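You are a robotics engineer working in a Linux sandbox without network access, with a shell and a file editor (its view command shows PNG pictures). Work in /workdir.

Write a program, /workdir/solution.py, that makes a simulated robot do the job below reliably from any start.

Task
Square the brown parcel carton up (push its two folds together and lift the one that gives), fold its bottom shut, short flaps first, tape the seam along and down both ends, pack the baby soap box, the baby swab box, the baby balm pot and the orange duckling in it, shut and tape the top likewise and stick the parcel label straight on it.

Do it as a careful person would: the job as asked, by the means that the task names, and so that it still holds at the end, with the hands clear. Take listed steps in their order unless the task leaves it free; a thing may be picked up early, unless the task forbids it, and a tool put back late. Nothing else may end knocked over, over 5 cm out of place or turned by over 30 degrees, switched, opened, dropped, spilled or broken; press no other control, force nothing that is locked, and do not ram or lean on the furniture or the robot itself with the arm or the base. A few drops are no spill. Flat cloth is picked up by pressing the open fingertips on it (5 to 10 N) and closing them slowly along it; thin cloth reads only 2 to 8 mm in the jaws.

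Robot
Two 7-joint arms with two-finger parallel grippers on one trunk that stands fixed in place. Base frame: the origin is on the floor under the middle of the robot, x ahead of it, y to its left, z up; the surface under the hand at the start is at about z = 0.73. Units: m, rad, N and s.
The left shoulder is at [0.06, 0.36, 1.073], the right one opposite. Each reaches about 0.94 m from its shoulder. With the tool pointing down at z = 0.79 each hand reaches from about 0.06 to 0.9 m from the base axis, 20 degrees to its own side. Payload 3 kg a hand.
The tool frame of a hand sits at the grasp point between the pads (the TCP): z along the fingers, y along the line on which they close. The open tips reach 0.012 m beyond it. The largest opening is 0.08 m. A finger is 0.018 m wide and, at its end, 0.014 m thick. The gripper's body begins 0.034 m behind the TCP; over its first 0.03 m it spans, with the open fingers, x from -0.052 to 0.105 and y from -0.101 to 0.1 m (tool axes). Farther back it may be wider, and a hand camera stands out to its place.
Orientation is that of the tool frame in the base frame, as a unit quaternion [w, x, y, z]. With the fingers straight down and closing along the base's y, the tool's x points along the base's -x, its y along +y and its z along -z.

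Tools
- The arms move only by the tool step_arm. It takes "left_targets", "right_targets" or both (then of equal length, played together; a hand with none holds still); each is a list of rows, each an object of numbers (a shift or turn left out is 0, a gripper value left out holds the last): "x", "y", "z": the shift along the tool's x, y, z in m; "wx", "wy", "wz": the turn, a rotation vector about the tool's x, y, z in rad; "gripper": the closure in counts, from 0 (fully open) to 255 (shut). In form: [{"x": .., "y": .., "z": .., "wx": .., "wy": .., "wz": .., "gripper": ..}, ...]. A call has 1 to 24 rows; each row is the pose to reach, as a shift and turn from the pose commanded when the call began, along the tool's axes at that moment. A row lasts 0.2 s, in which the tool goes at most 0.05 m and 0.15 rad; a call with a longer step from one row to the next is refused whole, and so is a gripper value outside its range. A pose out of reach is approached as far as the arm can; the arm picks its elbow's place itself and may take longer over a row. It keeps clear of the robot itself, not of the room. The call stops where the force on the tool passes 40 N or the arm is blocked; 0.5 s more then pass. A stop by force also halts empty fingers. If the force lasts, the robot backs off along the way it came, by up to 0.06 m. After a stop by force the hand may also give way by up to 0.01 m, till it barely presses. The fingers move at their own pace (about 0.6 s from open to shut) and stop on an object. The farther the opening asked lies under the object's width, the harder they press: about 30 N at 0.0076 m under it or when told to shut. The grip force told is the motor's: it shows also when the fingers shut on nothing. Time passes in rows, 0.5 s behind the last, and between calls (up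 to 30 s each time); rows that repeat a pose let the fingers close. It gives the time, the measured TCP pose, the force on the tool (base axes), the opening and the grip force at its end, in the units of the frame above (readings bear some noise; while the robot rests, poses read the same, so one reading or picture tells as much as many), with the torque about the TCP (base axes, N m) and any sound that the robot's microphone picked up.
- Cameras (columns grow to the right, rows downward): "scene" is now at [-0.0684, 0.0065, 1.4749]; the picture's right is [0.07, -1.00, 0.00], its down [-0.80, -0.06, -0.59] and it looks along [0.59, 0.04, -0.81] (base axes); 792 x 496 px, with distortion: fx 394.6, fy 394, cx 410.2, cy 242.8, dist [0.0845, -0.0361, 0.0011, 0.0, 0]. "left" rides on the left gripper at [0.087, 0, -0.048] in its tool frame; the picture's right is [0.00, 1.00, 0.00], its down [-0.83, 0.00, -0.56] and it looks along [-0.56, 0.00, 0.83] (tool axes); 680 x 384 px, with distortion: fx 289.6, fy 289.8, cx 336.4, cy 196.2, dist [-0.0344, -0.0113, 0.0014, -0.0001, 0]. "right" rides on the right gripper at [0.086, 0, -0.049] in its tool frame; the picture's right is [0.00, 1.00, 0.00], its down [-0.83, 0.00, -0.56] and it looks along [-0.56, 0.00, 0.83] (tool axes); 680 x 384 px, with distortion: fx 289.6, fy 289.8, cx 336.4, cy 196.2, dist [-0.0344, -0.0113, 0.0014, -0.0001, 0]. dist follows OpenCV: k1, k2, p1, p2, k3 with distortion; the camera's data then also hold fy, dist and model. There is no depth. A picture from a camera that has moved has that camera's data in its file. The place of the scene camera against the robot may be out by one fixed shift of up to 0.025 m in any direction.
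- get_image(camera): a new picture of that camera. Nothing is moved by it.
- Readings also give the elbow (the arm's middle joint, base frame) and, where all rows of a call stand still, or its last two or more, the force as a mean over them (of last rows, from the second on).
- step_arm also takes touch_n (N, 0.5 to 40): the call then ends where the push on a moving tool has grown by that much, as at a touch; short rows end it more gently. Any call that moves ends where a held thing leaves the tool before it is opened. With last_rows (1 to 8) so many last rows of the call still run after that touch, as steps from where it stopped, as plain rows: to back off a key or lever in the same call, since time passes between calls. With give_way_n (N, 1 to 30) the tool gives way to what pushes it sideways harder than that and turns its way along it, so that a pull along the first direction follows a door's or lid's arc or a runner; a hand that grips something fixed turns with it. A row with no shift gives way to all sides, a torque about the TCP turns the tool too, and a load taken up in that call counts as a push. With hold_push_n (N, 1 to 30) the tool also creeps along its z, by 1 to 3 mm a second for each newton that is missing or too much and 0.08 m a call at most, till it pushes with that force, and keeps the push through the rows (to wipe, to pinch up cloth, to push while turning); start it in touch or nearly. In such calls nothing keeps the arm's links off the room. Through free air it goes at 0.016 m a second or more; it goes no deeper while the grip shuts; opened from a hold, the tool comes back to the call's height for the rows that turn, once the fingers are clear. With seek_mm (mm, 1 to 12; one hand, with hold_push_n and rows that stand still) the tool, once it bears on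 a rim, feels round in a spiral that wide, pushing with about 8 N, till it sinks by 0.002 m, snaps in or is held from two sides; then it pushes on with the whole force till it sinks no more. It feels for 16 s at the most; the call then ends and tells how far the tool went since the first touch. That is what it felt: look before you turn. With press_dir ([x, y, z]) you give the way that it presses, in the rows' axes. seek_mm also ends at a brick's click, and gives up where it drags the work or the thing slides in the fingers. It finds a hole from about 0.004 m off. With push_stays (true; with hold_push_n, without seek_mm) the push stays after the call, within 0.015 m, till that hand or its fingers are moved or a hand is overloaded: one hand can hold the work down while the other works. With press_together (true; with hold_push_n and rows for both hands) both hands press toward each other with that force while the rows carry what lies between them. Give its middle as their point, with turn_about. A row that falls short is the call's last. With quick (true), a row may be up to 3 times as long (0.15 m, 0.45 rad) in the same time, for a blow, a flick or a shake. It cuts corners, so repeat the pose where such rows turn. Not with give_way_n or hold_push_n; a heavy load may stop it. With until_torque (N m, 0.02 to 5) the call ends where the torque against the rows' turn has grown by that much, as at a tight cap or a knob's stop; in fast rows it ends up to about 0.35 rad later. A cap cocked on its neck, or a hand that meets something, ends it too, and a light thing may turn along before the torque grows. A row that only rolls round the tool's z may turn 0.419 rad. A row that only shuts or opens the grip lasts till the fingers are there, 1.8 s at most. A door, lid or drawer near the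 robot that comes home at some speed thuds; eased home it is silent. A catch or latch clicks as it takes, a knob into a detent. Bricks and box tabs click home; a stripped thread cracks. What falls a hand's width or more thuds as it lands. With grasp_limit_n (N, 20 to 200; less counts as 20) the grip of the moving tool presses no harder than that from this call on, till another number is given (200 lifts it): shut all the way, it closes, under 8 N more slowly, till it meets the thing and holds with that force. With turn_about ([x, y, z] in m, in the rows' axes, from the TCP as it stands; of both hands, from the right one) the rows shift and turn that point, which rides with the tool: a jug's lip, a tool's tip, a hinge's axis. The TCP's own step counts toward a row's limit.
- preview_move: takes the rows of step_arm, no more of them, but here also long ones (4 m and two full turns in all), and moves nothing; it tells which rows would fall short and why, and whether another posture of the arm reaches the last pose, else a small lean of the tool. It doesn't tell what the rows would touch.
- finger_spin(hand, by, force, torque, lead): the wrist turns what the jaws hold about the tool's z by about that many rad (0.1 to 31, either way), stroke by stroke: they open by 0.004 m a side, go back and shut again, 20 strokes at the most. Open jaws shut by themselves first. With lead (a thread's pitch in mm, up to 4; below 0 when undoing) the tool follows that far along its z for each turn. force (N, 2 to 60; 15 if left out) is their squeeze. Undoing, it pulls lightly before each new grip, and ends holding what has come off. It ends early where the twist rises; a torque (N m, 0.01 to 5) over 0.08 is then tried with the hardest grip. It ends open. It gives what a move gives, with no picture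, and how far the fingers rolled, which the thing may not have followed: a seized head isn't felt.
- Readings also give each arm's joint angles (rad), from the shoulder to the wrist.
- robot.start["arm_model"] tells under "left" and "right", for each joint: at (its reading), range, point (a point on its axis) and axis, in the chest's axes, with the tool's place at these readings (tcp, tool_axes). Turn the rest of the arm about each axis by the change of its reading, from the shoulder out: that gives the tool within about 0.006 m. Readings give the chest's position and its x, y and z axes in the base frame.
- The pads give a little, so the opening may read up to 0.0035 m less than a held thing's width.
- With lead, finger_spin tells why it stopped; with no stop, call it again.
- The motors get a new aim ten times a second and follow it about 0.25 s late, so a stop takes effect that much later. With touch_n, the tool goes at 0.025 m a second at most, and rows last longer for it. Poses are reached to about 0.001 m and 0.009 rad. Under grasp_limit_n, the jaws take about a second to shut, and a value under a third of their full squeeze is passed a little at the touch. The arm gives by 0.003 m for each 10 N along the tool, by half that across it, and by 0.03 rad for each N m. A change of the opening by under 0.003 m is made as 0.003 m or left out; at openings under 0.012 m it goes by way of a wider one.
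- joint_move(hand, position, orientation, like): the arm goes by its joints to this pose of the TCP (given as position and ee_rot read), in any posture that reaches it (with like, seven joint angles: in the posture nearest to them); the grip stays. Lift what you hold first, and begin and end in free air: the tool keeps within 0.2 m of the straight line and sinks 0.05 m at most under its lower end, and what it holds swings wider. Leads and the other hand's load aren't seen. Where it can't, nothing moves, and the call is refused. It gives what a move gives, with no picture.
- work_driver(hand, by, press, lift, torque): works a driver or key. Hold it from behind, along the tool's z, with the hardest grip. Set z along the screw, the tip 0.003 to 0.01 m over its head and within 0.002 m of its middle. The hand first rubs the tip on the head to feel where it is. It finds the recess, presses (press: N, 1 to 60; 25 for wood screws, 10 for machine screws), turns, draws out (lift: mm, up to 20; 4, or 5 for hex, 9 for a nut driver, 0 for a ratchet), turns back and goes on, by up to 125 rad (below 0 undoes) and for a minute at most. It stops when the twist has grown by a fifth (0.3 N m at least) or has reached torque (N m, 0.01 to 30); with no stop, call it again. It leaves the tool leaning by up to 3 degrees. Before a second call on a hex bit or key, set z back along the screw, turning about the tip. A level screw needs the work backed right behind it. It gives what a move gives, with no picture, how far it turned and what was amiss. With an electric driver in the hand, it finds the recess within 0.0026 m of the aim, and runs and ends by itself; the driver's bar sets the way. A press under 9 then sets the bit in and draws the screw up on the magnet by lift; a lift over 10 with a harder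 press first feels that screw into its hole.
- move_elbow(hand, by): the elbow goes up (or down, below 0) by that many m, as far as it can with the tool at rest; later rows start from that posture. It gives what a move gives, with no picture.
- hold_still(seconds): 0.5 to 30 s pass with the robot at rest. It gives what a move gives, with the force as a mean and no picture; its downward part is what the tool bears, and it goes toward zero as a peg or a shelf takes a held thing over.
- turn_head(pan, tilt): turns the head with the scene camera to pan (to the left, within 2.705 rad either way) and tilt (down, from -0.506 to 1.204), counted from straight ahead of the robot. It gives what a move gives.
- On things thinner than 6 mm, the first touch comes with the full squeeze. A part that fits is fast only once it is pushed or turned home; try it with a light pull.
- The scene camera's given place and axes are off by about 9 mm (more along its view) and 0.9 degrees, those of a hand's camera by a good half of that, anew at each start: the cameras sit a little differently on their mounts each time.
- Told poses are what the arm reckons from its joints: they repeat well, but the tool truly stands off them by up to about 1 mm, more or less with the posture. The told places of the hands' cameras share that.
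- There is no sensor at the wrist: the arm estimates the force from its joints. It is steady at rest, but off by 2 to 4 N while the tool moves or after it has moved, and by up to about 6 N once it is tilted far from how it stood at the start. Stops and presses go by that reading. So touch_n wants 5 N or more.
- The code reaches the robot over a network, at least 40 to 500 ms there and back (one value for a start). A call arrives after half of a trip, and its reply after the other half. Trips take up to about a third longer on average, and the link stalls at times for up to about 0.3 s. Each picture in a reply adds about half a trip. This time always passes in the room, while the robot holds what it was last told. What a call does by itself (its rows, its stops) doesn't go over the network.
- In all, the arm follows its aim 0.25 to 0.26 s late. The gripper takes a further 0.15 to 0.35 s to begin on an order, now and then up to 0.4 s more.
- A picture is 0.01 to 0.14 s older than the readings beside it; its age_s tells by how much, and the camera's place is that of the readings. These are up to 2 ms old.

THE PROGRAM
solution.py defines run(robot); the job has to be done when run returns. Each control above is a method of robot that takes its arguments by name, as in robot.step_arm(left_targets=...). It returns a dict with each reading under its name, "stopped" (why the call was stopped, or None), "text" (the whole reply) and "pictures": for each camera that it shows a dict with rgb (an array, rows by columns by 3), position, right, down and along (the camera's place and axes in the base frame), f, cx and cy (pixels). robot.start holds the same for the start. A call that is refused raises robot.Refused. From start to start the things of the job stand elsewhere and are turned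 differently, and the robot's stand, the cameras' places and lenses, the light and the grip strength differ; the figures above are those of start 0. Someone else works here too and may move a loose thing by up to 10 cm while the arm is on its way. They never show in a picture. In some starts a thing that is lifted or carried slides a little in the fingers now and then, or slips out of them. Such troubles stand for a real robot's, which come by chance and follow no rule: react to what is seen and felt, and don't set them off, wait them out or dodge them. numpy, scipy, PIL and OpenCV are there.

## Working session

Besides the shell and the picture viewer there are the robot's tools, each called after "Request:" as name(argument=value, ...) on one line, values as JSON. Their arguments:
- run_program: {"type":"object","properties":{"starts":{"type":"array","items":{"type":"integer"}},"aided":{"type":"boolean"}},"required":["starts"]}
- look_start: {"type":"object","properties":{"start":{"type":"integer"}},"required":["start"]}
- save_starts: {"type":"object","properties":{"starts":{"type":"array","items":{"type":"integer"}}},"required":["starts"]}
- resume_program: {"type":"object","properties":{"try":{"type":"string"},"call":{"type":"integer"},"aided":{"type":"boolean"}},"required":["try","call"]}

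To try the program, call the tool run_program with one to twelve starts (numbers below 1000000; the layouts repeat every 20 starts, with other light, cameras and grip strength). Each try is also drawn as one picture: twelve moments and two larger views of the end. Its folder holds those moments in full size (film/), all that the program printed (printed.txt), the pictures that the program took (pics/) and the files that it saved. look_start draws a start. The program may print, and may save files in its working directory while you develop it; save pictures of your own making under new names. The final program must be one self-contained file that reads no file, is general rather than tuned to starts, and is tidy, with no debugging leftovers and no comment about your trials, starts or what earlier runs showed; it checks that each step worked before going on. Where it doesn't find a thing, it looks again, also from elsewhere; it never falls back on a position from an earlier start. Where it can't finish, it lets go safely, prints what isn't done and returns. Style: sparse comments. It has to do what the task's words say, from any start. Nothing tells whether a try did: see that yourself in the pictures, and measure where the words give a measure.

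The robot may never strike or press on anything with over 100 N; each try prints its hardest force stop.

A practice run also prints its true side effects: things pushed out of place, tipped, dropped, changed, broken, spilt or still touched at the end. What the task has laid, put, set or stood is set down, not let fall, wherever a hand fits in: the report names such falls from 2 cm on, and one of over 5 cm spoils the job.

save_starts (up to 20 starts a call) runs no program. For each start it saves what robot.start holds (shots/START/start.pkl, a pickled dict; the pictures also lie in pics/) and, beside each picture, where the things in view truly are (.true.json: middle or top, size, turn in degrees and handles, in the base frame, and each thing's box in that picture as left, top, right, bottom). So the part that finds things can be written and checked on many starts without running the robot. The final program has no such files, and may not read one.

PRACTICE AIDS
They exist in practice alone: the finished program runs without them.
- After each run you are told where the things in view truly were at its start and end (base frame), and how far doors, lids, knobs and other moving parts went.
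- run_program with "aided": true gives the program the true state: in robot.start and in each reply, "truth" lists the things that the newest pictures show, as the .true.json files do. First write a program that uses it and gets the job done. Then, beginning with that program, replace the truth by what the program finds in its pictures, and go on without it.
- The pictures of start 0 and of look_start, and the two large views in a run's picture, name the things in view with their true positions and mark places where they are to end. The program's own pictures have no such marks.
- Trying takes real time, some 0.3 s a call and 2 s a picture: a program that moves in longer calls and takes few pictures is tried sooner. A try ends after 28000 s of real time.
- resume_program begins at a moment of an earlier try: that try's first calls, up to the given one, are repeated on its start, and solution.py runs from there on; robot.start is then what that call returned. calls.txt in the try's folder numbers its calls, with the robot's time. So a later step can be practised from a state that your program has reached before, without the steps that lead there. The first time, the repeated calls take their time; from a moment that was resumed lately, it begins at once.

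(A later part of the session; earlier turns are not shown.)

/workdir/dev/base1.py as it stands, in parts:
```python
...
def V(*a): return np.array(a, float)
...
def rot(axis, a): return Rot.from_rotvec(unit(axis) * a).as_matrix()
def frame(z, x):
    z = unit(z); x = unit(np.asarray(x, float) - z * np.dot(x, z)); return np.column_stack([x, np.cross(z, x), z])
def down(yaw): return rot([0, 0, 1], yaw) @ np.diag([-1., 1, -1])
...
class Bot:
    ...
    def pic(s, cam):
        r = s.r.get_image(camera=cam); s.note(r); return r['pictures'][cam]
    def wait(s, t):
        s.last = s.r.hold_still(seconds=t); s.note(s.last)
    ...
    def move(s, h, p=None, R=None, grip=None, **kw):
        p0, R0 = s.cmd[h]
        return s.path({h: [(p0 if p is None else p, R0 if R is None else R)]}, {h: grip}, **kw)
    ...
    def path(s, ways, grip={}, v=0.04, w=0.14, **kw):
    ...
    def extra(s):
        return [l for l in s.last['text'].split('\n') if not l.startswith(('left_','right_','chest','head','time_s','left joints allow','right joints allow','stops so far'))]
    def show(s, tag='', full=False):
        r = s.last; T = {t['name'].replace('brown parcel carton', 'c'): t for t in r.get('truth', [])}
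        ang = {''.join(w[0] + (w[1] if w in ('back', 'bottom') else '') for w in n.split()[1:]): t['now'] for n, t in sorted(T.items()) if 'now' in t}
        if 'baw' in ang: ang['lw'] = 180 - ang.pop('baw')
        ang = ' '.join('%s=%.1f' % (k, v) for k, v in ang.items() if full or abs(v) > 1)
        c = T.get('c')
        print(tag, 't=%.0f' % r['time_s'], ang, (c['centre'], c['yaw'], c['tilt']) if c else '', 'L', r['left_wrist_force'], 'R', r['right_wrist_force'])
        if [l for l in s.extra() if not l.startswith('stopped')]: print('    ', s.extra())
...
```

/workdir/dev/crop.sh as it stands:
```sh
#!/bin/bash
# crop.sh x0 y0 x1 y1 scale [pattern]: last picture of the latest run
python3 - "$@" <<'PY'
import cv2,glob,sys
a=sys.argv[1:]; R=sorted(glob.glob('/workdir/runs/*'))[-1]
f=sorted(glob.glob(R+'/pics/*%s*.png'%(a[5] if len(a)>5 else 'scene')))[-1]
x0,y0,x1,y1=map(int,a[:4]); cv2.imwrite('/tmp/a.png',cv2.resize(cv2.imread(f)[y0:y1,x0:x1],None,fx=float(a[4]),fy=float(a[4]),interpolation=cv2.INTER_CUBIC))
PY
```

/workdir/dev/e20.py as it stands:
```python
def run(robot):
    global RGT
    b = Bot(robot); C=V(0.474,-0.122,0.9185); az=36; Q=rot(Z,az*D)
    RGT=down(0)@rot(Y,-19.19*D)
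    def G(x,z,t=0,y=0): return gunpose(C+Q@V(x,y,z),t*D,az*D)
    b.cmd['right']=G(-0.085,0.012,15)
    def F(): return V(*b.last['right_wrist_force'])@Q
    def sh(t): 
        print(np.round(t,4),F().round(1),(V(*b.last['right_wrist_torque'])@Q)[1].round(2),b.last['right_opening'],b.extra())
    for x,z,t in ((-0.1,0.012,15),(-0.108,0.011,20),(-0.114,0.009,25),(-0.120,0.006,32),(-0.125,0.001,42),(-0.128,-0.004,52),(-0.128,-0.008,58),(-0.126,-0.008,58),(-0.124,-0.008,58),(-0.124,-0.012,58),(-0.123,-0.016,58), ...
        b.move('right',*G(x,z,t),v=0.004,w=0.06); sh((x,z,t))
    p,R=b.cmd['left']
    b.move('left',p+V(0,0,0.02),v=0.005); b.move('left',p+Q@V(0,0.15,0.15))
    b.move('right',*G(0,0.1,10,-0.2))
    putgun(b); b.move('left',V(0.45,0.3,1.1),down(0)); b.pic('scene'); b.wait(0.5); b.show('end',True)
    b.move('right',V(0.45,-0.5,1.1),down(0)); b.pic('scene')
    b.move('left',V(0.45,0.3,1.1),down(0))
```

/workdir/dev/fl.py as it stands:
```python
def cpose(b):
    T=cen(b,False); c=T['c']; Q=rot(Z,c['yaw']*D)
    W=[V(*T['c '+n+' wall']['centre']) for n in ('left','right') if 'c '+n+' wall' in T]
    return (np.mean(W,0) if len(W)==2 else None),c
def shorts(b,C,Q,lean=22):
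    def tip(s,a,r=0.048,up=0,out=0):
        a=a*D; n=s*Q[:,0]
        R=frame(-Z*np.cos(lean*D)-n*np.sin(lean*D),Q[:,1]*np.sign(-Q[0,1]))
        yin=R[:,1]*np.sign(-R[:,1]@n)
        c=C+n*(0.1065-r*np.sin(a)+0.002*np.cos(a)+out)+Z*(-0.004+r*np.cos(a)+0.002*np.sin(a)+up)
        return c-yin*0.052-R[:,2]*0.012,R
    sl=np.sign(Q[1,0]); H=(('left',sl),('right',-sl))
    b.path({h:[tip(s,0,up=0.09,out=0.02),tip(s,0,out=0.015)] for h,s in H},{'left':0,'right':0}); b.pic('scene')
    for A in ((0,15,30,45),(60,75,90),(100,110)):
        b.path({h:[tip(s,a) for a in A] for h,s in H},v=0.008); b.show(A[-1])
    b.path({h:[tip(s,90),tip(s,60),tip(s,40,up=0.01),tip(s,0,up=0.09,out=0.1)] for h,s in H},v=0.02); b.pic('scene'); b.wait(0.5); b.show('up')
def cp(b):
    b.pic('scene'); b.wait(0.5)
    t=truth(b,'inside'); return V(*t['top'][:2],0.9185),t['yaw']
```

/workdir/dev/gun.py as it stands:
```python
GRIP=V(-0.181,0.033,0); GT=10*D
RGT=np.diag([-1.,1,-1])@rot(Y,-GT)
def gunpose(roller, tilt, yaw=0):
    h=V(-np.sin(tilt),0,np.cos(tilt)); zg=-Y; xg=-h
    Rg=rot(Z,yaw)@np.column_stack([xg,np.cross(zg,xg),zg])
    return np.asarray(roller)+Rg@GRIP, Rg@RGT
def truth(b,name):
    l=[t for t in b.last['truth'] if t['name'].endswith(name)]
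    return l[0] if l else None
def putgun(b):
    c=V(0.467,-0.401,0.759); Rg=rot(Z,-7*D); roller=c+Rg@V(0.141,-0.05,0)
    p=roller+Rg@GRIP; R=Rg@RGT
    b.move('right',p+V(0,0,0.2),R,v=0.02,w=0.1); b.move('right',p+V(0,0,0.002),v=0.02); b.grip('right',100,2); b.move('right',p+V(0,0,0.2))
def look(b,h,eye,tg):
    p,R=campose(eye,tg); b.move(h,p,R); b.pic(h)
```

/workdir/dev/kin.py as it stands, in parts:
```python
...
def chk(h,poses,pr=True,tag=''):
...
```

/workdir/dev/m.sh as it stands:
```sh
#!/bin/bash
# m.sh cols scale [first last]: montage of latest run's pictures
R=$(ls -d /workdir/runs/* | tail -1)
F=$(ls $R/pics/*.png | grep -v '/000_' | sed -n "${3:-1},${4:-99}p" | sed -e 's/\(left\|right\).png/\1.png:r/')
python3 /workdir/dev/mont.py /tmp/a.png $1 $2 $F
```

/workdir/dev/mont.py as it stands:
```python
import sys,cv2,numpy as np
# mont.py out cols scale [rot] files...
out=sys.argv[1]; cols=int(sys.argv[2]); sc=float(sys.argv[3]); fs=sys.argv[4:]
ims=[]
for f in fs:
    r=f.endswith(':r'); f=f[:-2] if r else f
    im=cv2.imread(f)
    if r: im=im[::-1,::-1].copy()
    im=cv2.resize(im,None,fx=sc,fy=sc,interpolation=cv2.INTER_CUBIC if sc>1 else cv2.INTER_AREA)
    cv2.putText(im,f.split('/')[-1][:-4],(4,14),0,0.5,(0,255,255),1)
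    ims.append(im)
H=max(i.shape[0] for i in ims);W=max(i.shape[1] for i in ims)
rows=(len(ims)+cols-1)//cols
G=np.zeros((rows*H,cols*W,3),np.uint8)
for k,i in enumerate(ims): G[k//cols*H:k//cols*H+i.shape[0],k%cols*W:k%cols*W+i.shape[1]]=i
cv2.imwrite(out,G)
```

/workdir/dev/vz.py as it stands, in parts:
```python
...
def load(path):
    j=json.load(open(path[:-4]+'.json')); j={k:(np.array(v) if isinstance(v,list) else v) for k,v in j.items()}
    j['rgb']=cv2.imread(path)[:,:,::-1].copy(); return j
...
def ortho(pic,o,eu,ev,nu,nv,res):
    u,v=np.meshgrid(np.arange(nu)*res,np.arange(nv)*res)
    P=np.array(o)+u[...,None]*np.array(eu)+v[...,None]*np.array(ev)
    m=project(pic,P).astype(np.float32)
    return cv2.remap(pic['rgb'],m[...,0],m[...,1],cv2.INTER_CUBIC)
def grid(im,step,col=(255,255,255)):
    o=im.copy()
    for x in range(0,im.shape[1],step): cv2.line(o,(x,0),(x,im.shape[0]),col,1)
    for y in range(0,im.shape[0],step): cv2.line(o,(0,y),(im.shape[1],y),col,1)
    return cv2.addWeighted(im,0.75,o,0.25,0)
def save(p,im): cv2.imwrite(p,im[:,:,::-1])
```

View /tmp/a.png

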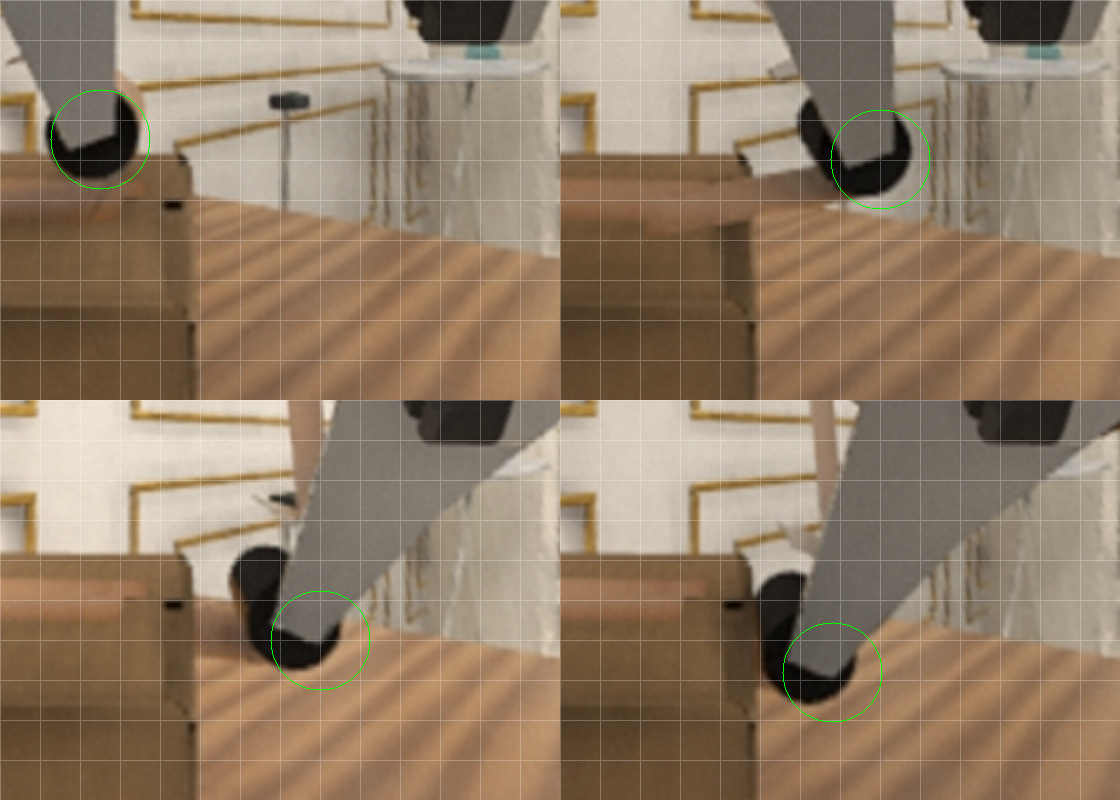

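```bash
cd /workdir; python3 - <<'EOF'
s=open('dev/e20.py').read()
a=s.index("    for x,z,t in"); e=s.index("    p,R=b.cmd['left']")
s=s[:a]+'''    for x,z,t in ((-0.1,0.012,15),(-0.108,0.011,18),(-0.114,0.010,20),(-0.120,0.008,25),(-0.131,0.001,35),(-0.132,-0.018,55),(-0.126,-0.018,55),(-0.122,-0.018,55),(-0.120,-0.022,55),(-0.119,-0.028,55),(-0.118,-0.036,55),(-0.118,-0.044,55),(-0.118,-0.054,55),(-0.13,-0.054,55),(-0.145,-0.05,45),(-0.155,-0.04,30),(-0.16,0,15),(-0.17,0.04,10)):
        b.move('right',*G(x,z,t),v=0.004,w=0.06); sh((x,z,t))
'''+s[e:]
open('dev/e20.py','w').write(s)
EOF
cat dev/base1.py dev/sq.py dev/fl.py dev/gun.py dev/e20.py > solution.py
```

```text
(no output)
```

Request:
resume_program(try="037_start19", call=158, aided=true)

```text
start 19: the program ran to its end; ended at 339 s after 31 calls; force stops 0; side effects: none; picture: runs/045_start19/film.png
truly, at the start (base frame, m): brown parcel carton middle [0.496, -0.112, 0.732], turned 0.0 degrees; baby soap box middle [0.394, 0.339, 0.754], turned 5.0 degrees; brown parcel carton inside top [0.496, -0.162, 0.808], turned 0.0 degrees; baby swab box middle [0.516, 0.272, 0.759], turned 15.0 degrees; baby balm pot middle [0.411, 0.252, 0.758], turned -79.0 degrees; orange duckling middle [0.5, 0.359, 0.761], turned -149.0 degrees; parcel label middle [0.673, 0.147, 0.805], turned -67.0 degrees; brown parcel carton left bottom flap middle [0.466, -0.202, 0.738], turned to 0.0 degrees (shut 90.0, open 0.0); brown parcel carton left wall middle [0.465, -0.112, 0.738], turned to 2.0 degrees (shut 90.0, open 0.0); brown parcel carton front bottom flap middle [0.496, -0.206, 0.732], turned to 0.0 degrees (shut 90.0, open 0.0); brown parcel carton back bottom flap middle [0.646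, -0.206, 0.741], turned to 0.0 degrees (shut 90.0, open 0.0); brown parcel carton back wall middle [0.645, -0.112, 0.741], turned to 178.0 degrees (shut 90.0, open 0.0); brown parcel carton left top flap middle [0.465, -0.022, 0.738], turned to 0.0 degrees (shut 90.0, open 0.0); gift board middle [0.457, 0.307, 0.734], turned -79.0 degrees; brown parcel carton front top flap middle [0.495, -0.018, 0.732], turned to 0.0 degrees (shut 90.0, open 0.0); blue tape gun middle [0.467, -0.401, 0.759], turned -7.0 degrees
truly, at the end (base frame, m): brown parcel carton middle [0.43, -0.06, 0.861], turned -144.0 degrees; baby soap box middle [0.394, 0.339, 0.754], turned 5.0 degrees; brown parcel carton inside top [0.475, -0.122, 0.911], turned -144.0 degrees; baby swab box middle [0.516, 0.272, 0.759], turned 15.0 degrees; baby balm pot middle [0.411, 0.252, 0.758], turned -79.0 degrees; orange duckling middle [0.5, 0.359, 0.761], turned -149.0 degrees; parcel label middle [0.673, 0.147, 0.805], turned -67.0 degrees; blue tape gun middle [0.47, -0.402, 0.759], turned -7.0 degrees; gift board middle [0.457, 0.307, 0.734], turned -79.0 degrees; brown parcel carton right bottom flap middle [0.418, -0.165, 0.913], turned to 89.9 degrees (shut 90.0, open 0.0); brown parcel carton back bottom flap middle [0.493, -0.156, 0.917], turned to 90.2 degrees (shut 90.0, open 0.0); brown parcel carton right wall middle [0.387, -0.187, 0.861], turned to 87.7 degrees (shut 90.0, open 0.0); brown parcel carton back wall middle [0.516, -0.187, 0.861], turned to 92.3 degrees (shut 90.0, open 0.0); brown parcel carton front bottom flap middle [0.452, -0.091, 0.917], turned to 90.2 degrees (shut 90.0, open 0.0); brown parcel carton left bottom flap middle [0.527, -0.082, 0.913], turned to 89.9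 degrees (shut 90.0, open 0.0); label feeder middle [0.696, 0.158, 0.767], turned -67.0 degrees
truly, parts that move: brown parcel carton left bottom flap turns from 90 (shut) to 0 (open) degrees: 0 at the start, 0 to 89.9 on the way, 89.9 at the end; brown parcel carton left wall turns from 90 (shut) to 0 (open) degrees: 2 at the start, 2 to 2 on the way, 2 at the end; brown parcel carton front bottom flap turns from 90 (shut) to 0 (open) degrees: 0 at the start, 0 to 90.3 on the way, 90.2 at the end; brown parcel carton back bottom flap turns from 90 (shut) to 0 (open) degrees: 0 at the start, 0 to 90.3 on the way, 90.2 at the end; brown parcel carton back wall turns from 90 (shut) to 0 (open) degrees: 178 at the start, 92.3 to 178 on the way, 92.3 at the end; brown parcel carton left top flap turns from 90 (shut) to 0 (open) degrees: 0 at the start, 0 to 0 on the way, 0 at the end; brown parcel carton front top flap turns from 90 (shut) to 0 (open) degrees: 0 at the start, 0 to 0.6 on the way, 0.6 at the end; brown parcel carton right bottom flap turns from 90 (shut) to 0 (open) degrees: 90 at the start, 89.9 to 90 on the way, 89.9 at the end
[-0.1    0.012 15.   ] [2.6 0.9 9.5] -0.05 0.0221 ['heard: rip']
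[-0.108  0.011 18.   ] [ 2.7 -0.2 11.8] -0.2 0.0221 []
[-0.114  0.01  20.   ] [0.2 0.4 3.9] 0.53 0.0221 []
[-0.12   0.008 25.   ] [2.4 1.1 1. ] 0.35 0.0221 []
[-0.131  0.001 35.   ] [2.  2.4 2.3] 0.25 0.0221 []
[-0.132 -0.018 55.   ] [2.8 0.9 2.7] 0.53 0.0221 []
[-0.126 -0.018 55.   ] [-2.   1.1  3.3] 0.83 0.0221 ['heard: rip']
[-0.122 -0.018 55.   ] [-5.   0.6  4.1] 1.05 0.0221 []
[-0.12  -0.022 55.   ] [-4.3  0.9  3.7] 1.06 0.0224 []
[-0.119 -0.028 55.   ] [-4.1  1.5  3.6] 1.05 0.0224 []
[-0.118 -0.036 55.   ] [-2.7  0.4  3.5] 0.94 0.0227 ['heard: rip']
[-0.118 -0.044 55.   ] [-2.2  0.6  4.4] 0.93 0.0227 []
[-0.118 -0.054 55.   ] [-2.   0.8  4.5] 0.98 0.0227 []
[-0.13  -0.054 55.   ] [1.8 0.1 1.8] 0.52 0.0227 []
[-0.145 -0.05  45.   ] [1.7 0.5 1. ] 0.46 0.0227 []
[-0.155 -0.04  30.   ] [ 0.3 -0.4 -0.2] 0.23 0.0221 []
[-0.16  0.   15.  ] [0.3 0.  0.1] 0.1 0.0221 []
  !short right 0.006 [-0.559, -0.428, 0.382, 2.485, 0.949, 2.066, 0.524] ['heard: snap']
[-0.17  0.04 10.  ] [0.3 0.5 0.7] 0.09 0.0221 ['heard: snap']
  !short left 0.008 [1.216, 0.159, -0.267, 2.428, 0.738, 0.047, -0.71] []
end t=334 babof=90.2 fbof=90.2 ftf=0.6 lbof=89.9 rbof=89.9 rtf=0.8 rw=87.7 ([0.43, -0.06, 0.861], -144.0, 90) L [1.3, -0.2, -1.2] R [2.0, -1.1, 0.5]
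```

```bash
cd /workdir; ./dev/crop.sh 410 170 590 330 3; tail -1 runs/045*/calls.txt
```

```text
189 339.1 s step_arm
```

View /tmp/a.png

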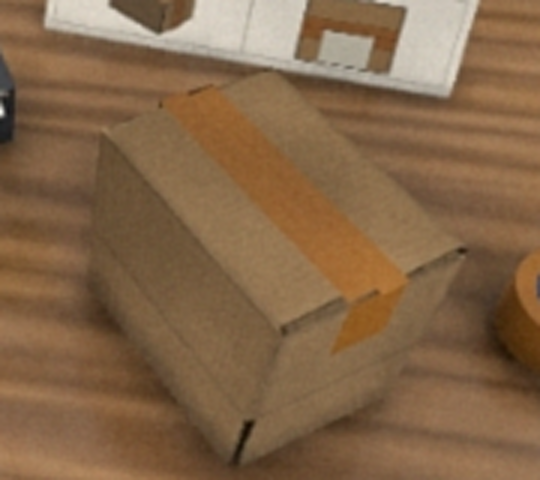

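```bash
cd /workdir; cat > /tmp/k3.py <<'EOF'
exec(open('/workdir/dev/kin.py').read().split("if __name__")[0])
def clamp(P,az,th,beta,s,gap=0.0):
    # s=+1 left hand; th roll about the axis; camera starts on the lower side
    Q=rot(Z,az*D); n=s*Q[:,0]
    up=rot(Q[:,0],th*D)@Z
    z=-n*np.cos(beta*D)-up*np.sin(beta*D)
    R=frame(z,-up)
    return P+n*(0.109+gap+0.012*np.cos(beta*D)+0.009*abs(np.sin(beta*D))),R
for C,az in ((V(0.47,-0.12,0),50),(V(0.47,-0.25,0),50),(V(0.55,-0.05,0),50)):
  for sg in (-1,):
    for h,s in (('left',1),('right',-1)):
        P=C+V(0,0,0.825); P1=V(0.52,C[1]*0.5,0.98); 
        seq=[clamp(P,az,0,45,s),clamp(P1,90,0,45,s)]+[clamp(P1,90,sg*t,b,s) for t,b in ((45,25),(90,0),(135,-20),(180,-30))]+[clamp(V(0.52,C[1],0.825),90,sg*180,-30,s)]
        print(C,az,sg,h,seq[3][1][:,0])
        for e,m,q,Pp in chk(h,seq,False): print('   %.3f %.2f'%(e,m),q.round(2),Pp[3].round(2))
EOF
python3 /tmp/k3.py
```

```text
[ 0.47 -0.12  0.  ] 50 -1 left [ 1. -0. -0.]
   0.000 1.02 [ 0.33  0.71  0.18  1.76  0.77  1.04 -2.32] [0.31 0.26 1.26]
   0.000 0.70 [ 0.32  0.06  0.12  2.34  1.19  0.75 -2.05] [0.15 0.32 1.38]
   0.000 0.24 [ 0.3   0.07  0.08  2.48  2.    0.93 -3.41] [0.16 0.32 1.38]
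   0.056 0.00 [ 0.38  0.29 -0.17  2.35  1.79  1.51 -3.65] [0.22 0.31 1.35]
   0.116 0.00 [ 0.15  0.28  0.08  2.21  1.39  1.37 -3.65] [0.22 0.33 1.35]
   0.181 0.00 [ 0.13  0.1   0.23  2.35  1.45  0.93 -3.65] [0.17 0.33 1.38]
   0.213 0.00 [ 0.47  0.52  0.    2.17  1.75  0.89 -3.65] [0.26 0.26 1.31]
[ 0.47 -0.12  0.  ] 50 -1 right [ 1. -0. -0.]
   0.076 0.00 [ 1.97 -1.11 -1.97  3.04  0.27 -0.58 -1.57] [ 0.24 -0.61  1.19]
   0.000 0.55 [ 1.67 -0.44 -1.47  2.49  0.59  0.63 -1.86] [ 0.15 -0.48  1.36]
   0.000 0.38 [ 1.67 -1.14 -1.54  2.66  0.78  0.11 -2.98] [ 0.17 -0.64  1.21]
   0.000 0.21 [ 1.66 -1.51 -1.76  2.5   0.14  0.57 -3.44] [ 0.17 -0.67  1.08]
   0.004 0.00 [ 1.72 -1.73 -1.67  2.32 -0.53  0.96 -3.65] [ 0.19 -0.66  1.02]
   0.051 0.00 [ 1.65 -1.73 -1.63  2.45 -1.12  0.91 -3.65] [ 0.17 -0.66  1.02]
   0.123 0.00 [ 1.45 -1.73 -1.96  2.38 -1.22  0.89 -3.65] [ 0.1  -0.67  0.99]
[ 0.47 -0.25  0.  ] 50 -1 left [ 1. -0. -0.]
   0.000 0.83 [ 0.48  0.9   0.23  1.45  0.73  1.01 -2.11] [0.32 0.21 1.21]
   0.000 0.79 [ 0.41  0.14  0.16  2.25  1.21  0.67 -1.98] [0.17 0.3  1.37]
   0.000 0.21 [ 0.43  0.14  0.1   2.37  2.13  0.84 -3.43] [0.17 0.3  1.37]
   0.053 0.00 [ 0.69  0.34 -0.34  2.29  1.94  1.48 -3.65] [0.22 0.27 1.34]
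   0.113 0.00 [ 0.57  0.33 -0.23  2.15  1.54  1.37 -3.65] [0.22 0.28 1.35]
   0.178 0.00 [ 0.53  0.17 -0.04  2.26  1.55  0.87 -3.65] [0.18 0.3  1.37]
   0.186 0.00 [ 1.36  0.83 -0.75  1.96  2.13  1.14 -3.65] [0.17 0.1  1.24]
[ 0.47 -0.25  0.  ] 50 -1 right [ 1. -0. -0.]
   0.000 0.03 [ 1.33 -1.07 -1.75  3.    0.82 -0.36 -2.31] [ 0.07 -0.66  1.21]
   0.000 0.60 [ 0.21 -0.04 -0.2   2.44  0.97  1.01 -2.22] [ 0.13 -0.36  1.39]
   0.000 0.28 [-0.06 -0.   -0.05  2.57  1.57  1.21 -3.37] [ 0.14 -0.37  1.39]
   0.056 0.00 [-0.37  0.29  0.16  2.35  1.36  1.64 -3.65] [ 0.22 -0.41  1.35]
   0.108 0.00 [-1.11  0.46  0.99  2.24  0.85  1.35 -3.65] [ 0.2  -0.49  1.34]
   0.072 0.00 [-1.65  1.73  1.53  2.45 -1.05  1.04 -3.65] [ 0.12 -0.68  1.02]
   0.163 0.00 [-1.94  1.73  1.27  2.31 -1.12  1.17 -3.65] [ 0.02 -0.68  1.  ]
[ 0.55 -0.05  0.  ] 50 -1 left [ 1. -0. -0.]
   0.000 0.90 [ 0.21  0.83  0.15  1.53  0.66  1.21 -2.32] [0.34 0.29 1.23]
   0.000 0.66 [ 0.26  0.03  0.1   2.38  1.16  0.8  -2.09] [0.15 0.33 1.39]
   0.000 0.25 [ 0.23  0.04  0.07  2.52  1.93  0.98 -3.4 ] [0.15 0.33 1.39]
   0.057 0.00 [ 0.23  0.28 -0.1   2.37  1.7   1.53 -3.65] [0.22 0.33 1.35]
   0.116 0.00 [-0.04  0.27  0.2   2.23  1.31  1.39 -3.65] [0.22 0.35 1.36]
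   0.183 0.00 [-0.05  0.08  0.33  2.38  1.39  0.98 -3.65] [0.16 0.34 1.38]
   0.217 0.00 [ 0.02  0.5   0.33  2.26  1.56  0.83 -3.65] [0.28 0.33 1.31]
[ 0.55 -0.05  0.  ] 50 -1 right [ 1. -0. -0.]
   0.000 0.39 [ 0.45  0.25  0.02  2.53  2.47  0.46 -2.82] [ 0.2  -0.29  1.36]
   0.000 0.62 [ 0.2  -0.01  0.05  2.42  1.11  0.87 -2.13] [ 0.14 -0.34  1.39]
   0.000 0.26 [ 0.13  0.01  0.03  2.56  1.81  1.06 -3.39] [ 0.14 -0.35  1.39]
   0.057 0.00 [ 0.03  0.27 -0.02  2.38  1.59  1.57 -3.65] [ 0.22 -0.36  1.36]
   0.117 0.00 [-0.31  0.27  0.37  2.25  1.2   1.42 -3.65] [ 0.22 -0.38  1.36]
   0.185 0.00 [-0.3   0.05  0.46  2.41  1.31  1.06 -3.65] [ 0.16 -0.35  1.38]
   0.198 0.00 [-0.96  0.83  1.06  2.39  0.86  0.48 -3.65] [ 0.27 -0.53  1.26]
```

```bash
cd /workdir; cat > /tmp/g.py <<'EOF'
import sys,glob; sys.path.insert(0,'dev')
from vz import *
ims=[]
for s in range(20):
    p=load(f'shots/{s}/pics/000_scene.png')
    im=ortho(p,(1.0,0.55,0.73),(0,-1,0),(-1,0,0),390,240,0.1/30)
    im=grid(im,30); cv2.putText(im,str(s),(3,18),0,0.6,(255,0,0),2); ims.append(im)
save('/tmp/a.png',np.vstack([np.hstack(ims[i*4:i*4+4]) for i in range(5)]))
EOF
python3 /tmp/g.py
```

```text
(no output)
```

View /tmp/a.png

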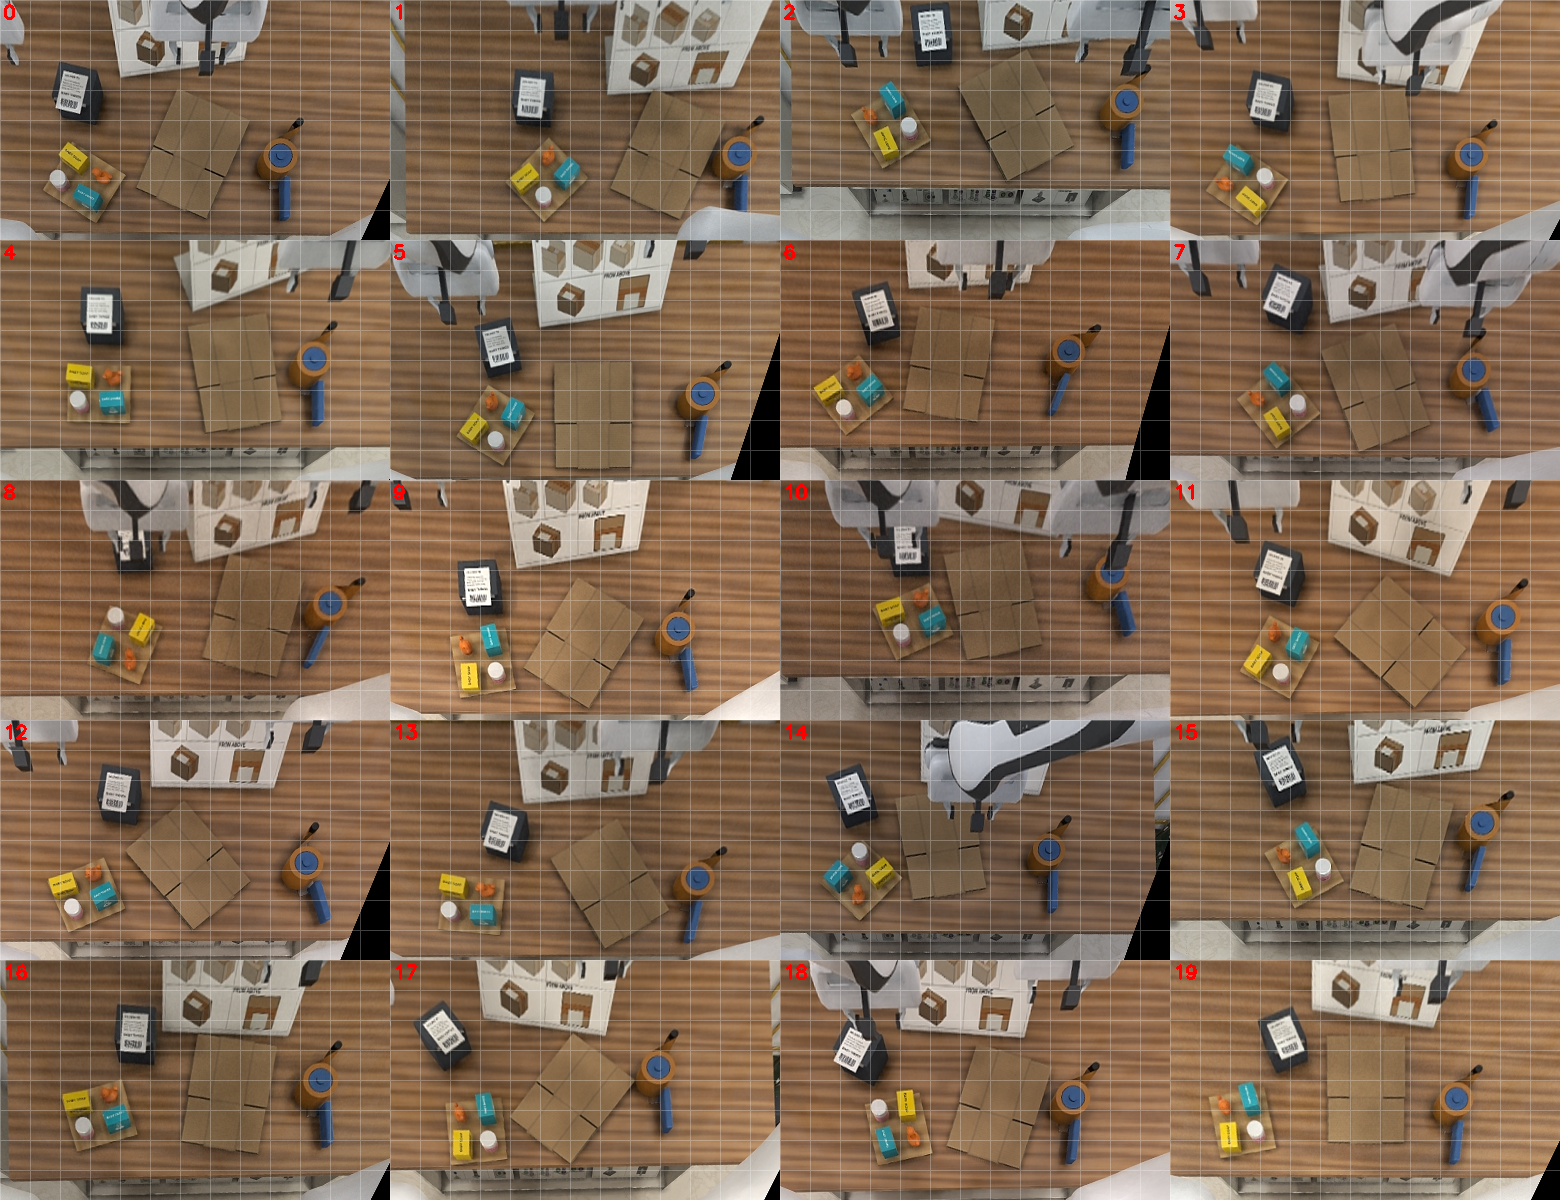

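```bash
cd /workdir; cat > dev/tr.py <<'EOF'
MIR={'left':1,'right':-1}
def split(h,R,p):
    z=R[:,2]; ax=np.cross(-Z,z); lean=ax*(np.arccos(np.clip(-z[2],-1,1))/max(np.linalg.norm(ax),1e-9))
    x=-(Rot.from_rotvec(-lean).as_matrix()@R)[:,0]; yaw=np.arctan2(x[1],x[0])
    s=MIR[h]; mid=s*(-45*D-np.arctan2(0.36-s*p[1],p[0]-0.06))
    return mid+(yaw-mid+np.pi)%(2*np.pi)-np.pi,lean
def swing(b,h,p,R,n=6):
    p0,R0=b.cmd[h]; y0,l0=split(h,R0,p0); y1,l1=split(h,R,p)
    return [(p0+(p-p0)*f,Rot.from_rotvec(l0+(l1-l0)*f).as_matrix()@down(y0+(y1-y0)*f)) for f in np.linspace(0,1,n+1)[1:]]
def go(b,grip={},**to):
    return b.path({h:swing(b,h,*t) for h,t in to.items()},grip)
EOF
cat > dev/e25.py <<'EOF'
def clamp(P,az,th,beta,s,gap):
    n=s*rot(Z,az*D)@X
    up=rot(s*n,th*D)@Z
    R=frame(-n*np.cos(beta*D)-up*np.sin(beta*D),-up)
    return P+n*(0.0787+gap+0.012*np.cos(beta*D)+0.009*abs(np.sin(beta*D))),R
def run(robot):
    b = Bot(robot); C=V(0.473,-0.1235,0.825); az=126
    def both(P,az,th,be,gap,up=0): return {h:clamp(P+up*Z,az,th,be,s,gap) for h,s in MIR.items()}
    def run_(L,**kw):
        b.path({h:[w[h] for w in L] for h in MIR},**kw)
        c=truth(b,'inside'); cc=truth(b,'carton')
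        print(c and c['top'],cc and (cc['yaw'],cc['tilt']),b.last['left_wrist_force'],b.last['right_wrist_force'],np.round(b.last['left_joint angles'],1),np.round(b.last['right_joint angles'],1),b.extra())
    go(b,{'left':0,'right':0},**both(C,az,0,45,0.03,0.17)); b.pic('scene')
    run_([both(C,az,0,45,0.02)]); run_([both(C,az,0,45,0.002)],v=0.01); run_([both(C,az,0,45,-0.0035)],v=0.003)
    g=-0.0035; P=V(0.5,-0.12,0.95)
    run_([both(C,az,0,45,g,0.03)],v=0.01); b.pic('scene')
    run_([both(C+(P-C)*f+V(0,0,0.03*(1-f)),az+(90-az)*f,0,45,g) for f in (0.25,0.5,0.75,1)],v=0.02,w=0.07); b.pic('scene')
    for A in ((15,30,45),(60,75,90),(105,120,135),(150,165,180)):
        run_([both(P,90,t,45-75*t/180,g) for t in A],v=0.02,w=0.07); b.pic('scene')
    E=V(0.5,-0.12,0.8235)
    run_([both(E,90,180,-30,g,0.01)],v=0.02); run_([both(E,90,180,-30,g,-0.001)],v=0.004); b.pic('scene')
    run_([both(E,90,180,-30,0.02,-0.001),both(E,90,180,-30,0.04,0.2)],v=0.02)
    go(b,left=(V(0.45,0.3,1.05),down(0)),right=(V(0.45,-0.45,1.05),down(0))); b.pic('scene'); b.wait(0.5); b.show('end',True)
EOF
cat dev/base1.py dev/sq.py dev/fl.py dev/gun.py dev/tr.py dev/e25.py > solution.py
```

```text
(no output)
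```

Request:
resume_program(try="045_start19", call=189, aided=true)

```text
start 19: the program ran to its end; ended at 391 s after 25 calls; force stops 1, the hardest at 40 N; side effects: none; picture: runs/046_start19/film.png
truly, at the start (base frame, m): brown parcel carton middle [0.496, -0.112, 0.732], turned 0.0 degrees; baby soap box middle [0.394, 0.339, 0.754], turned 5.0 degrees; brown parcel carton inside top [0.496, -0.162, 0.808], turned 0.0 degrees; baby swab box middle [0.516, 0.272, 0.759], turned 15.0 degrees; baby balm pot middle [0.411, 0.252, 0.758], turned -79.0 degrees; orange duckling middle [0.5, 0.359, 0.761], turned -149.0 degrees; parcel label middle [0.673, 0.147, 0.805], turned -67.0 degrees; brown parcel carton left bottom flap middle [0.466, -0.202, 0.738], turned to 0.0 degrees (shut 90.0, open 0.0); brown parcel carton left wall middle [0.465, -0.112, 0.738], turned to 2.0 degrees (shut 90.0, open 0.0); brown parcel carton front bottom flap middle [0.496, -0.206, 0.732], turned to 0.0 degrees (shut 90.0, open 0.0); brown parcel carton back bottom flap middle [0.646, -0.206, 0.741], turned to 0.0 degrees (shut 90.0, open 0.0); brown parcel carton back wall middle [0.645, -0.112, 0.741], turned to 178.0 degrees (shut 90.0, open 0.0); brown parcel carton left top flap middle [0.465, -0.022, 0.738], turned to 0.0 degrees (shut 90.0, open 0.0); gift board middle [0.457, 0.307, 0.734], turned -79.0 degrees; brown parcel carton front top flap middle [0.495, -0.018, 0.732], turned to 0.0 degrees (shut 90.0, open 0.0); blue tape gun middle [0.467, -0.401, 0.759], turned -7.0 degrees
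truly, at the end (base frame, m): brown parcel carton middle [0.338, -0.053, 0.861], turned 178.0 degrees; baby soap box middle [0.394, 0.339, 0.754], turned 5.0 degrees; brown parcel carton inside top [0.335, -0.129, 0.911], turned 178.0 degrees; baby swab box middle [0.516, 0.272, 0.759], turned 15.0 degrees; baby balm pot middle [0.411, 0.252, 0.758], turned -79.0 degrees; orange duckling middle [0.5, 0.359, 0.761], turned -149.0 degrees; parcel label middle [0.673, 0.147, 0.805], turned -67.0 degrees; blue tape gun middle [0.47, -0.402, 0.759], turned -7.0 degrees; gift board middle [0.457, 0.307, 0.734], turned -79.0 degrees; brown parcel carton back wall middle [0.326, -0.206, 0.861], turned to 92.3 degrees (shut 90.0, open 0.0); brown parcel carton back bottom flap middle [0.328, -0.168, 0.917], turned to 90.2 degrees (shut 90.0, open 0.0); brown parcel carton left bottom flap middle [0.401, -0.13, 0.913], turned to 89.9 degrees (shut 90.0, open 0.0); brown parcel carton left wall middle [0.439, -0.133, 0.861], turned to 87.7 degrees (shut 90.0, open 0.0); brown parcel carton back top flap middle [0.326, -0.206, 0.768], turned to 0.6 degrees (shut 90.0, open 0.0); brown parcel carton right bottom flap middle [0.263, -0.128, 0.913], turned to 89.9 degrees (shut 90.0, open 0.0); brown parcel carton front bottom flap middle [0.336, -0.091, 0.917], turned to 90.2 degrees (shut 90.0, open 0.0)
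truly, parts that move: brown parcel carton left bottom flap turns from 90 (shut) to 0 (open) degrees: 0 at the start, 0 to 89.9 on the way, 89.9 at the end; brown parcel carton left wall turns from 90 (shut) to 0 (open) degrees: 2 at the start, 2 to 87.7 on the way, 87.7 at the end; brown parcel carton front bottom flap turns from 90 (shut) to 0 (open) degrees: 0 at the start, 0 to 90.3 on the way, 90.2 at the end; brown parcel carton back bottom flap turns from 90 (shut) to 0 (open) degrees: 0 at the start, 0 to 90.3 on the way, 90.2 at the end; brown parcel carton back wall turns from 90 (shut) to 0 (open) degrees: 178 at the start, 92.3 to 178 on the way, 92.3 at the end; brown parcel carton left top flap turns from 90 (shut) to 0 (open) degrees: 0 at the start, 0 to 0 on the way, 0 at the end; brown parcel carton front top flap turns from 90 (shut) to 0 (open) degrees: 0 at the start, -1.1 to 1.2 on the way, 0.2 at the end; brown parcel carton right bottom flap turns from 90 (shut) to 0 (open) degrees: 90 at the start, 89.9 to 90 on the way, 89.9 at the end
.3  0.5  2.7  0.  -0.6 -0.2] [-0.2  0.4  0.3  2.1  0.6  1.2 -2.5] ['left hand out of reach, approached as far as the arm can: row 4 (row 4: joint 6 at its end (1 is at the shoulder); short by 0.003 m and 0.017 rad)']
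  !short left 0.047 [0.417, 0.321, 0.393, 2.663, -0.037, -0.571, -0.159] ['left hand out of reach, approached as far as the arm can: row 1 (row 1: joint 6 at its end (1 is at the shoulder); short by 0.003 m and 0.0 rad)']
  !short right 0.022 [-0.209, 0.424, 0.318, 2.119, 0.595, 1.133, -2.496] ['left hand out of reach, approached as far as the arm can: row 1 (row 1: joint 6 at its end (1 is at the shoulder); short by 0.003 m and 0.0 rad)']
[0.475, -0.122, 0.911] (-144.0, 90) [2.0, -1.3, -5.2] [0.7, -0.3, 5.0] [ 0.4  0.3  0.4  2.7 -0.  -0.6 -0.2] [-0.2  0.4  0.3  2.1  0.6  1.1 -2.5] ['left hand out of reach, approached as far as the arm can: row 1 (row 1: joint 6 at its end (1 is at the shoulder); short by 0.003 m and 0.0 rad)']
[0.471, -0.128, 0.911] (-170.0, 90) [1.4, -1.9, -2.6] [2.1, -0.4, 3.2] [-0.8  1.1  1.3  2.3 -1.   0.3 -0.4] [-0.2 -0.   0.4  2.5  1.1  0.9 -2.3] []
[0.468, -0.131, 0.911] (-170.0, 90) [6.2, 0.7, 9.1] [2.4, -0.3, 8.0] [-0.8  1.5  1.4  2.2 -0.4  0.5 -0.6] [-0.3  0.3  0.3  2.3  1.   1.5 -1.7] []
[0.446, -0.13, 0.911] (-171.0, 90) [3.5, 5.9, -2.4] [2.9, -6.0, 7.4] [-0.9  1.6  1.4  2.3  0.4  0.3 -0.5] [-0.4  0.4  0.2  2.3  1.3  1.6 -1.1] []
[0.417, -0.126, 0.927] (-173.0, 87) [1.6, 6.1, -3.0] [1.0, -5.2, 5.1] [-0.8  1.6  1.5  2.4  0.9 -0.2 -0.1] [-0.3  0.2  0.2  2.5  1.5  1.4 -0.3] []
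[0.408, -0.123, 0.963] (-177.0, 91) [0.8, 5.2, -4.1] [1.2, -5.1, 4.3] [-0.6  0.7  1.3  2.3  1.2  0.3  0.9] [-0.3  0.1  0.3  2.5  1.2  1.1  0.7] []
  stop: stopped in row 3 (right hand): the force on the tool passed its limit 
[0.335, -0.129, 0.911] (178.0, 90) [3.5, 0.4, -4.4] [2.8, 1.9, 5.1] [-0.6  0.8  1.3  2.3  1.2  0.2  0.8] [-0.3  0.1  0.3  2.5  1.3  1.1  0.6] ['stopped in row 3 (right hand): the force on the tool passed its limit at 40 N (the readings are from after the stop); the commanded pose is now the measured one']
[0.335, -0.129, 0.911] (178.0, 90) [2.6, 0.4, -4.0] [0.7, 1.2, 5.9] [-0.5  1.1  1.2  2.2  1.2  0.1  0.6] [-0.2  0.4  0.3  2.4  1.3  1.   0.4] []
[0.335, -0.129, 0.911] (178.0, 90) [0.7, -0.2, -5.2] [2.4, 0.2, 3.7] [-1.   0.5  1.6  2.4  1.1  0.5  1.1] [-0.3 -0.1  0.2  2.5  1.1  1.3  0.8] []
end t=391 babof=90.2 fbof=90.2 lbof=89.9 lw=87.7 rbof=89.9 ([0.338, -0.053, 0.861], 178.0, 90) L [0.7, -1.1, -1.8] R [0.2, -1.0, 0.5]
```

```bash
cd /workdir; ./dev/m.sh 3 0.6 1 9; tail -1 runs/046*/calls.txt
```

```text
214 391.1 s hold_still
```

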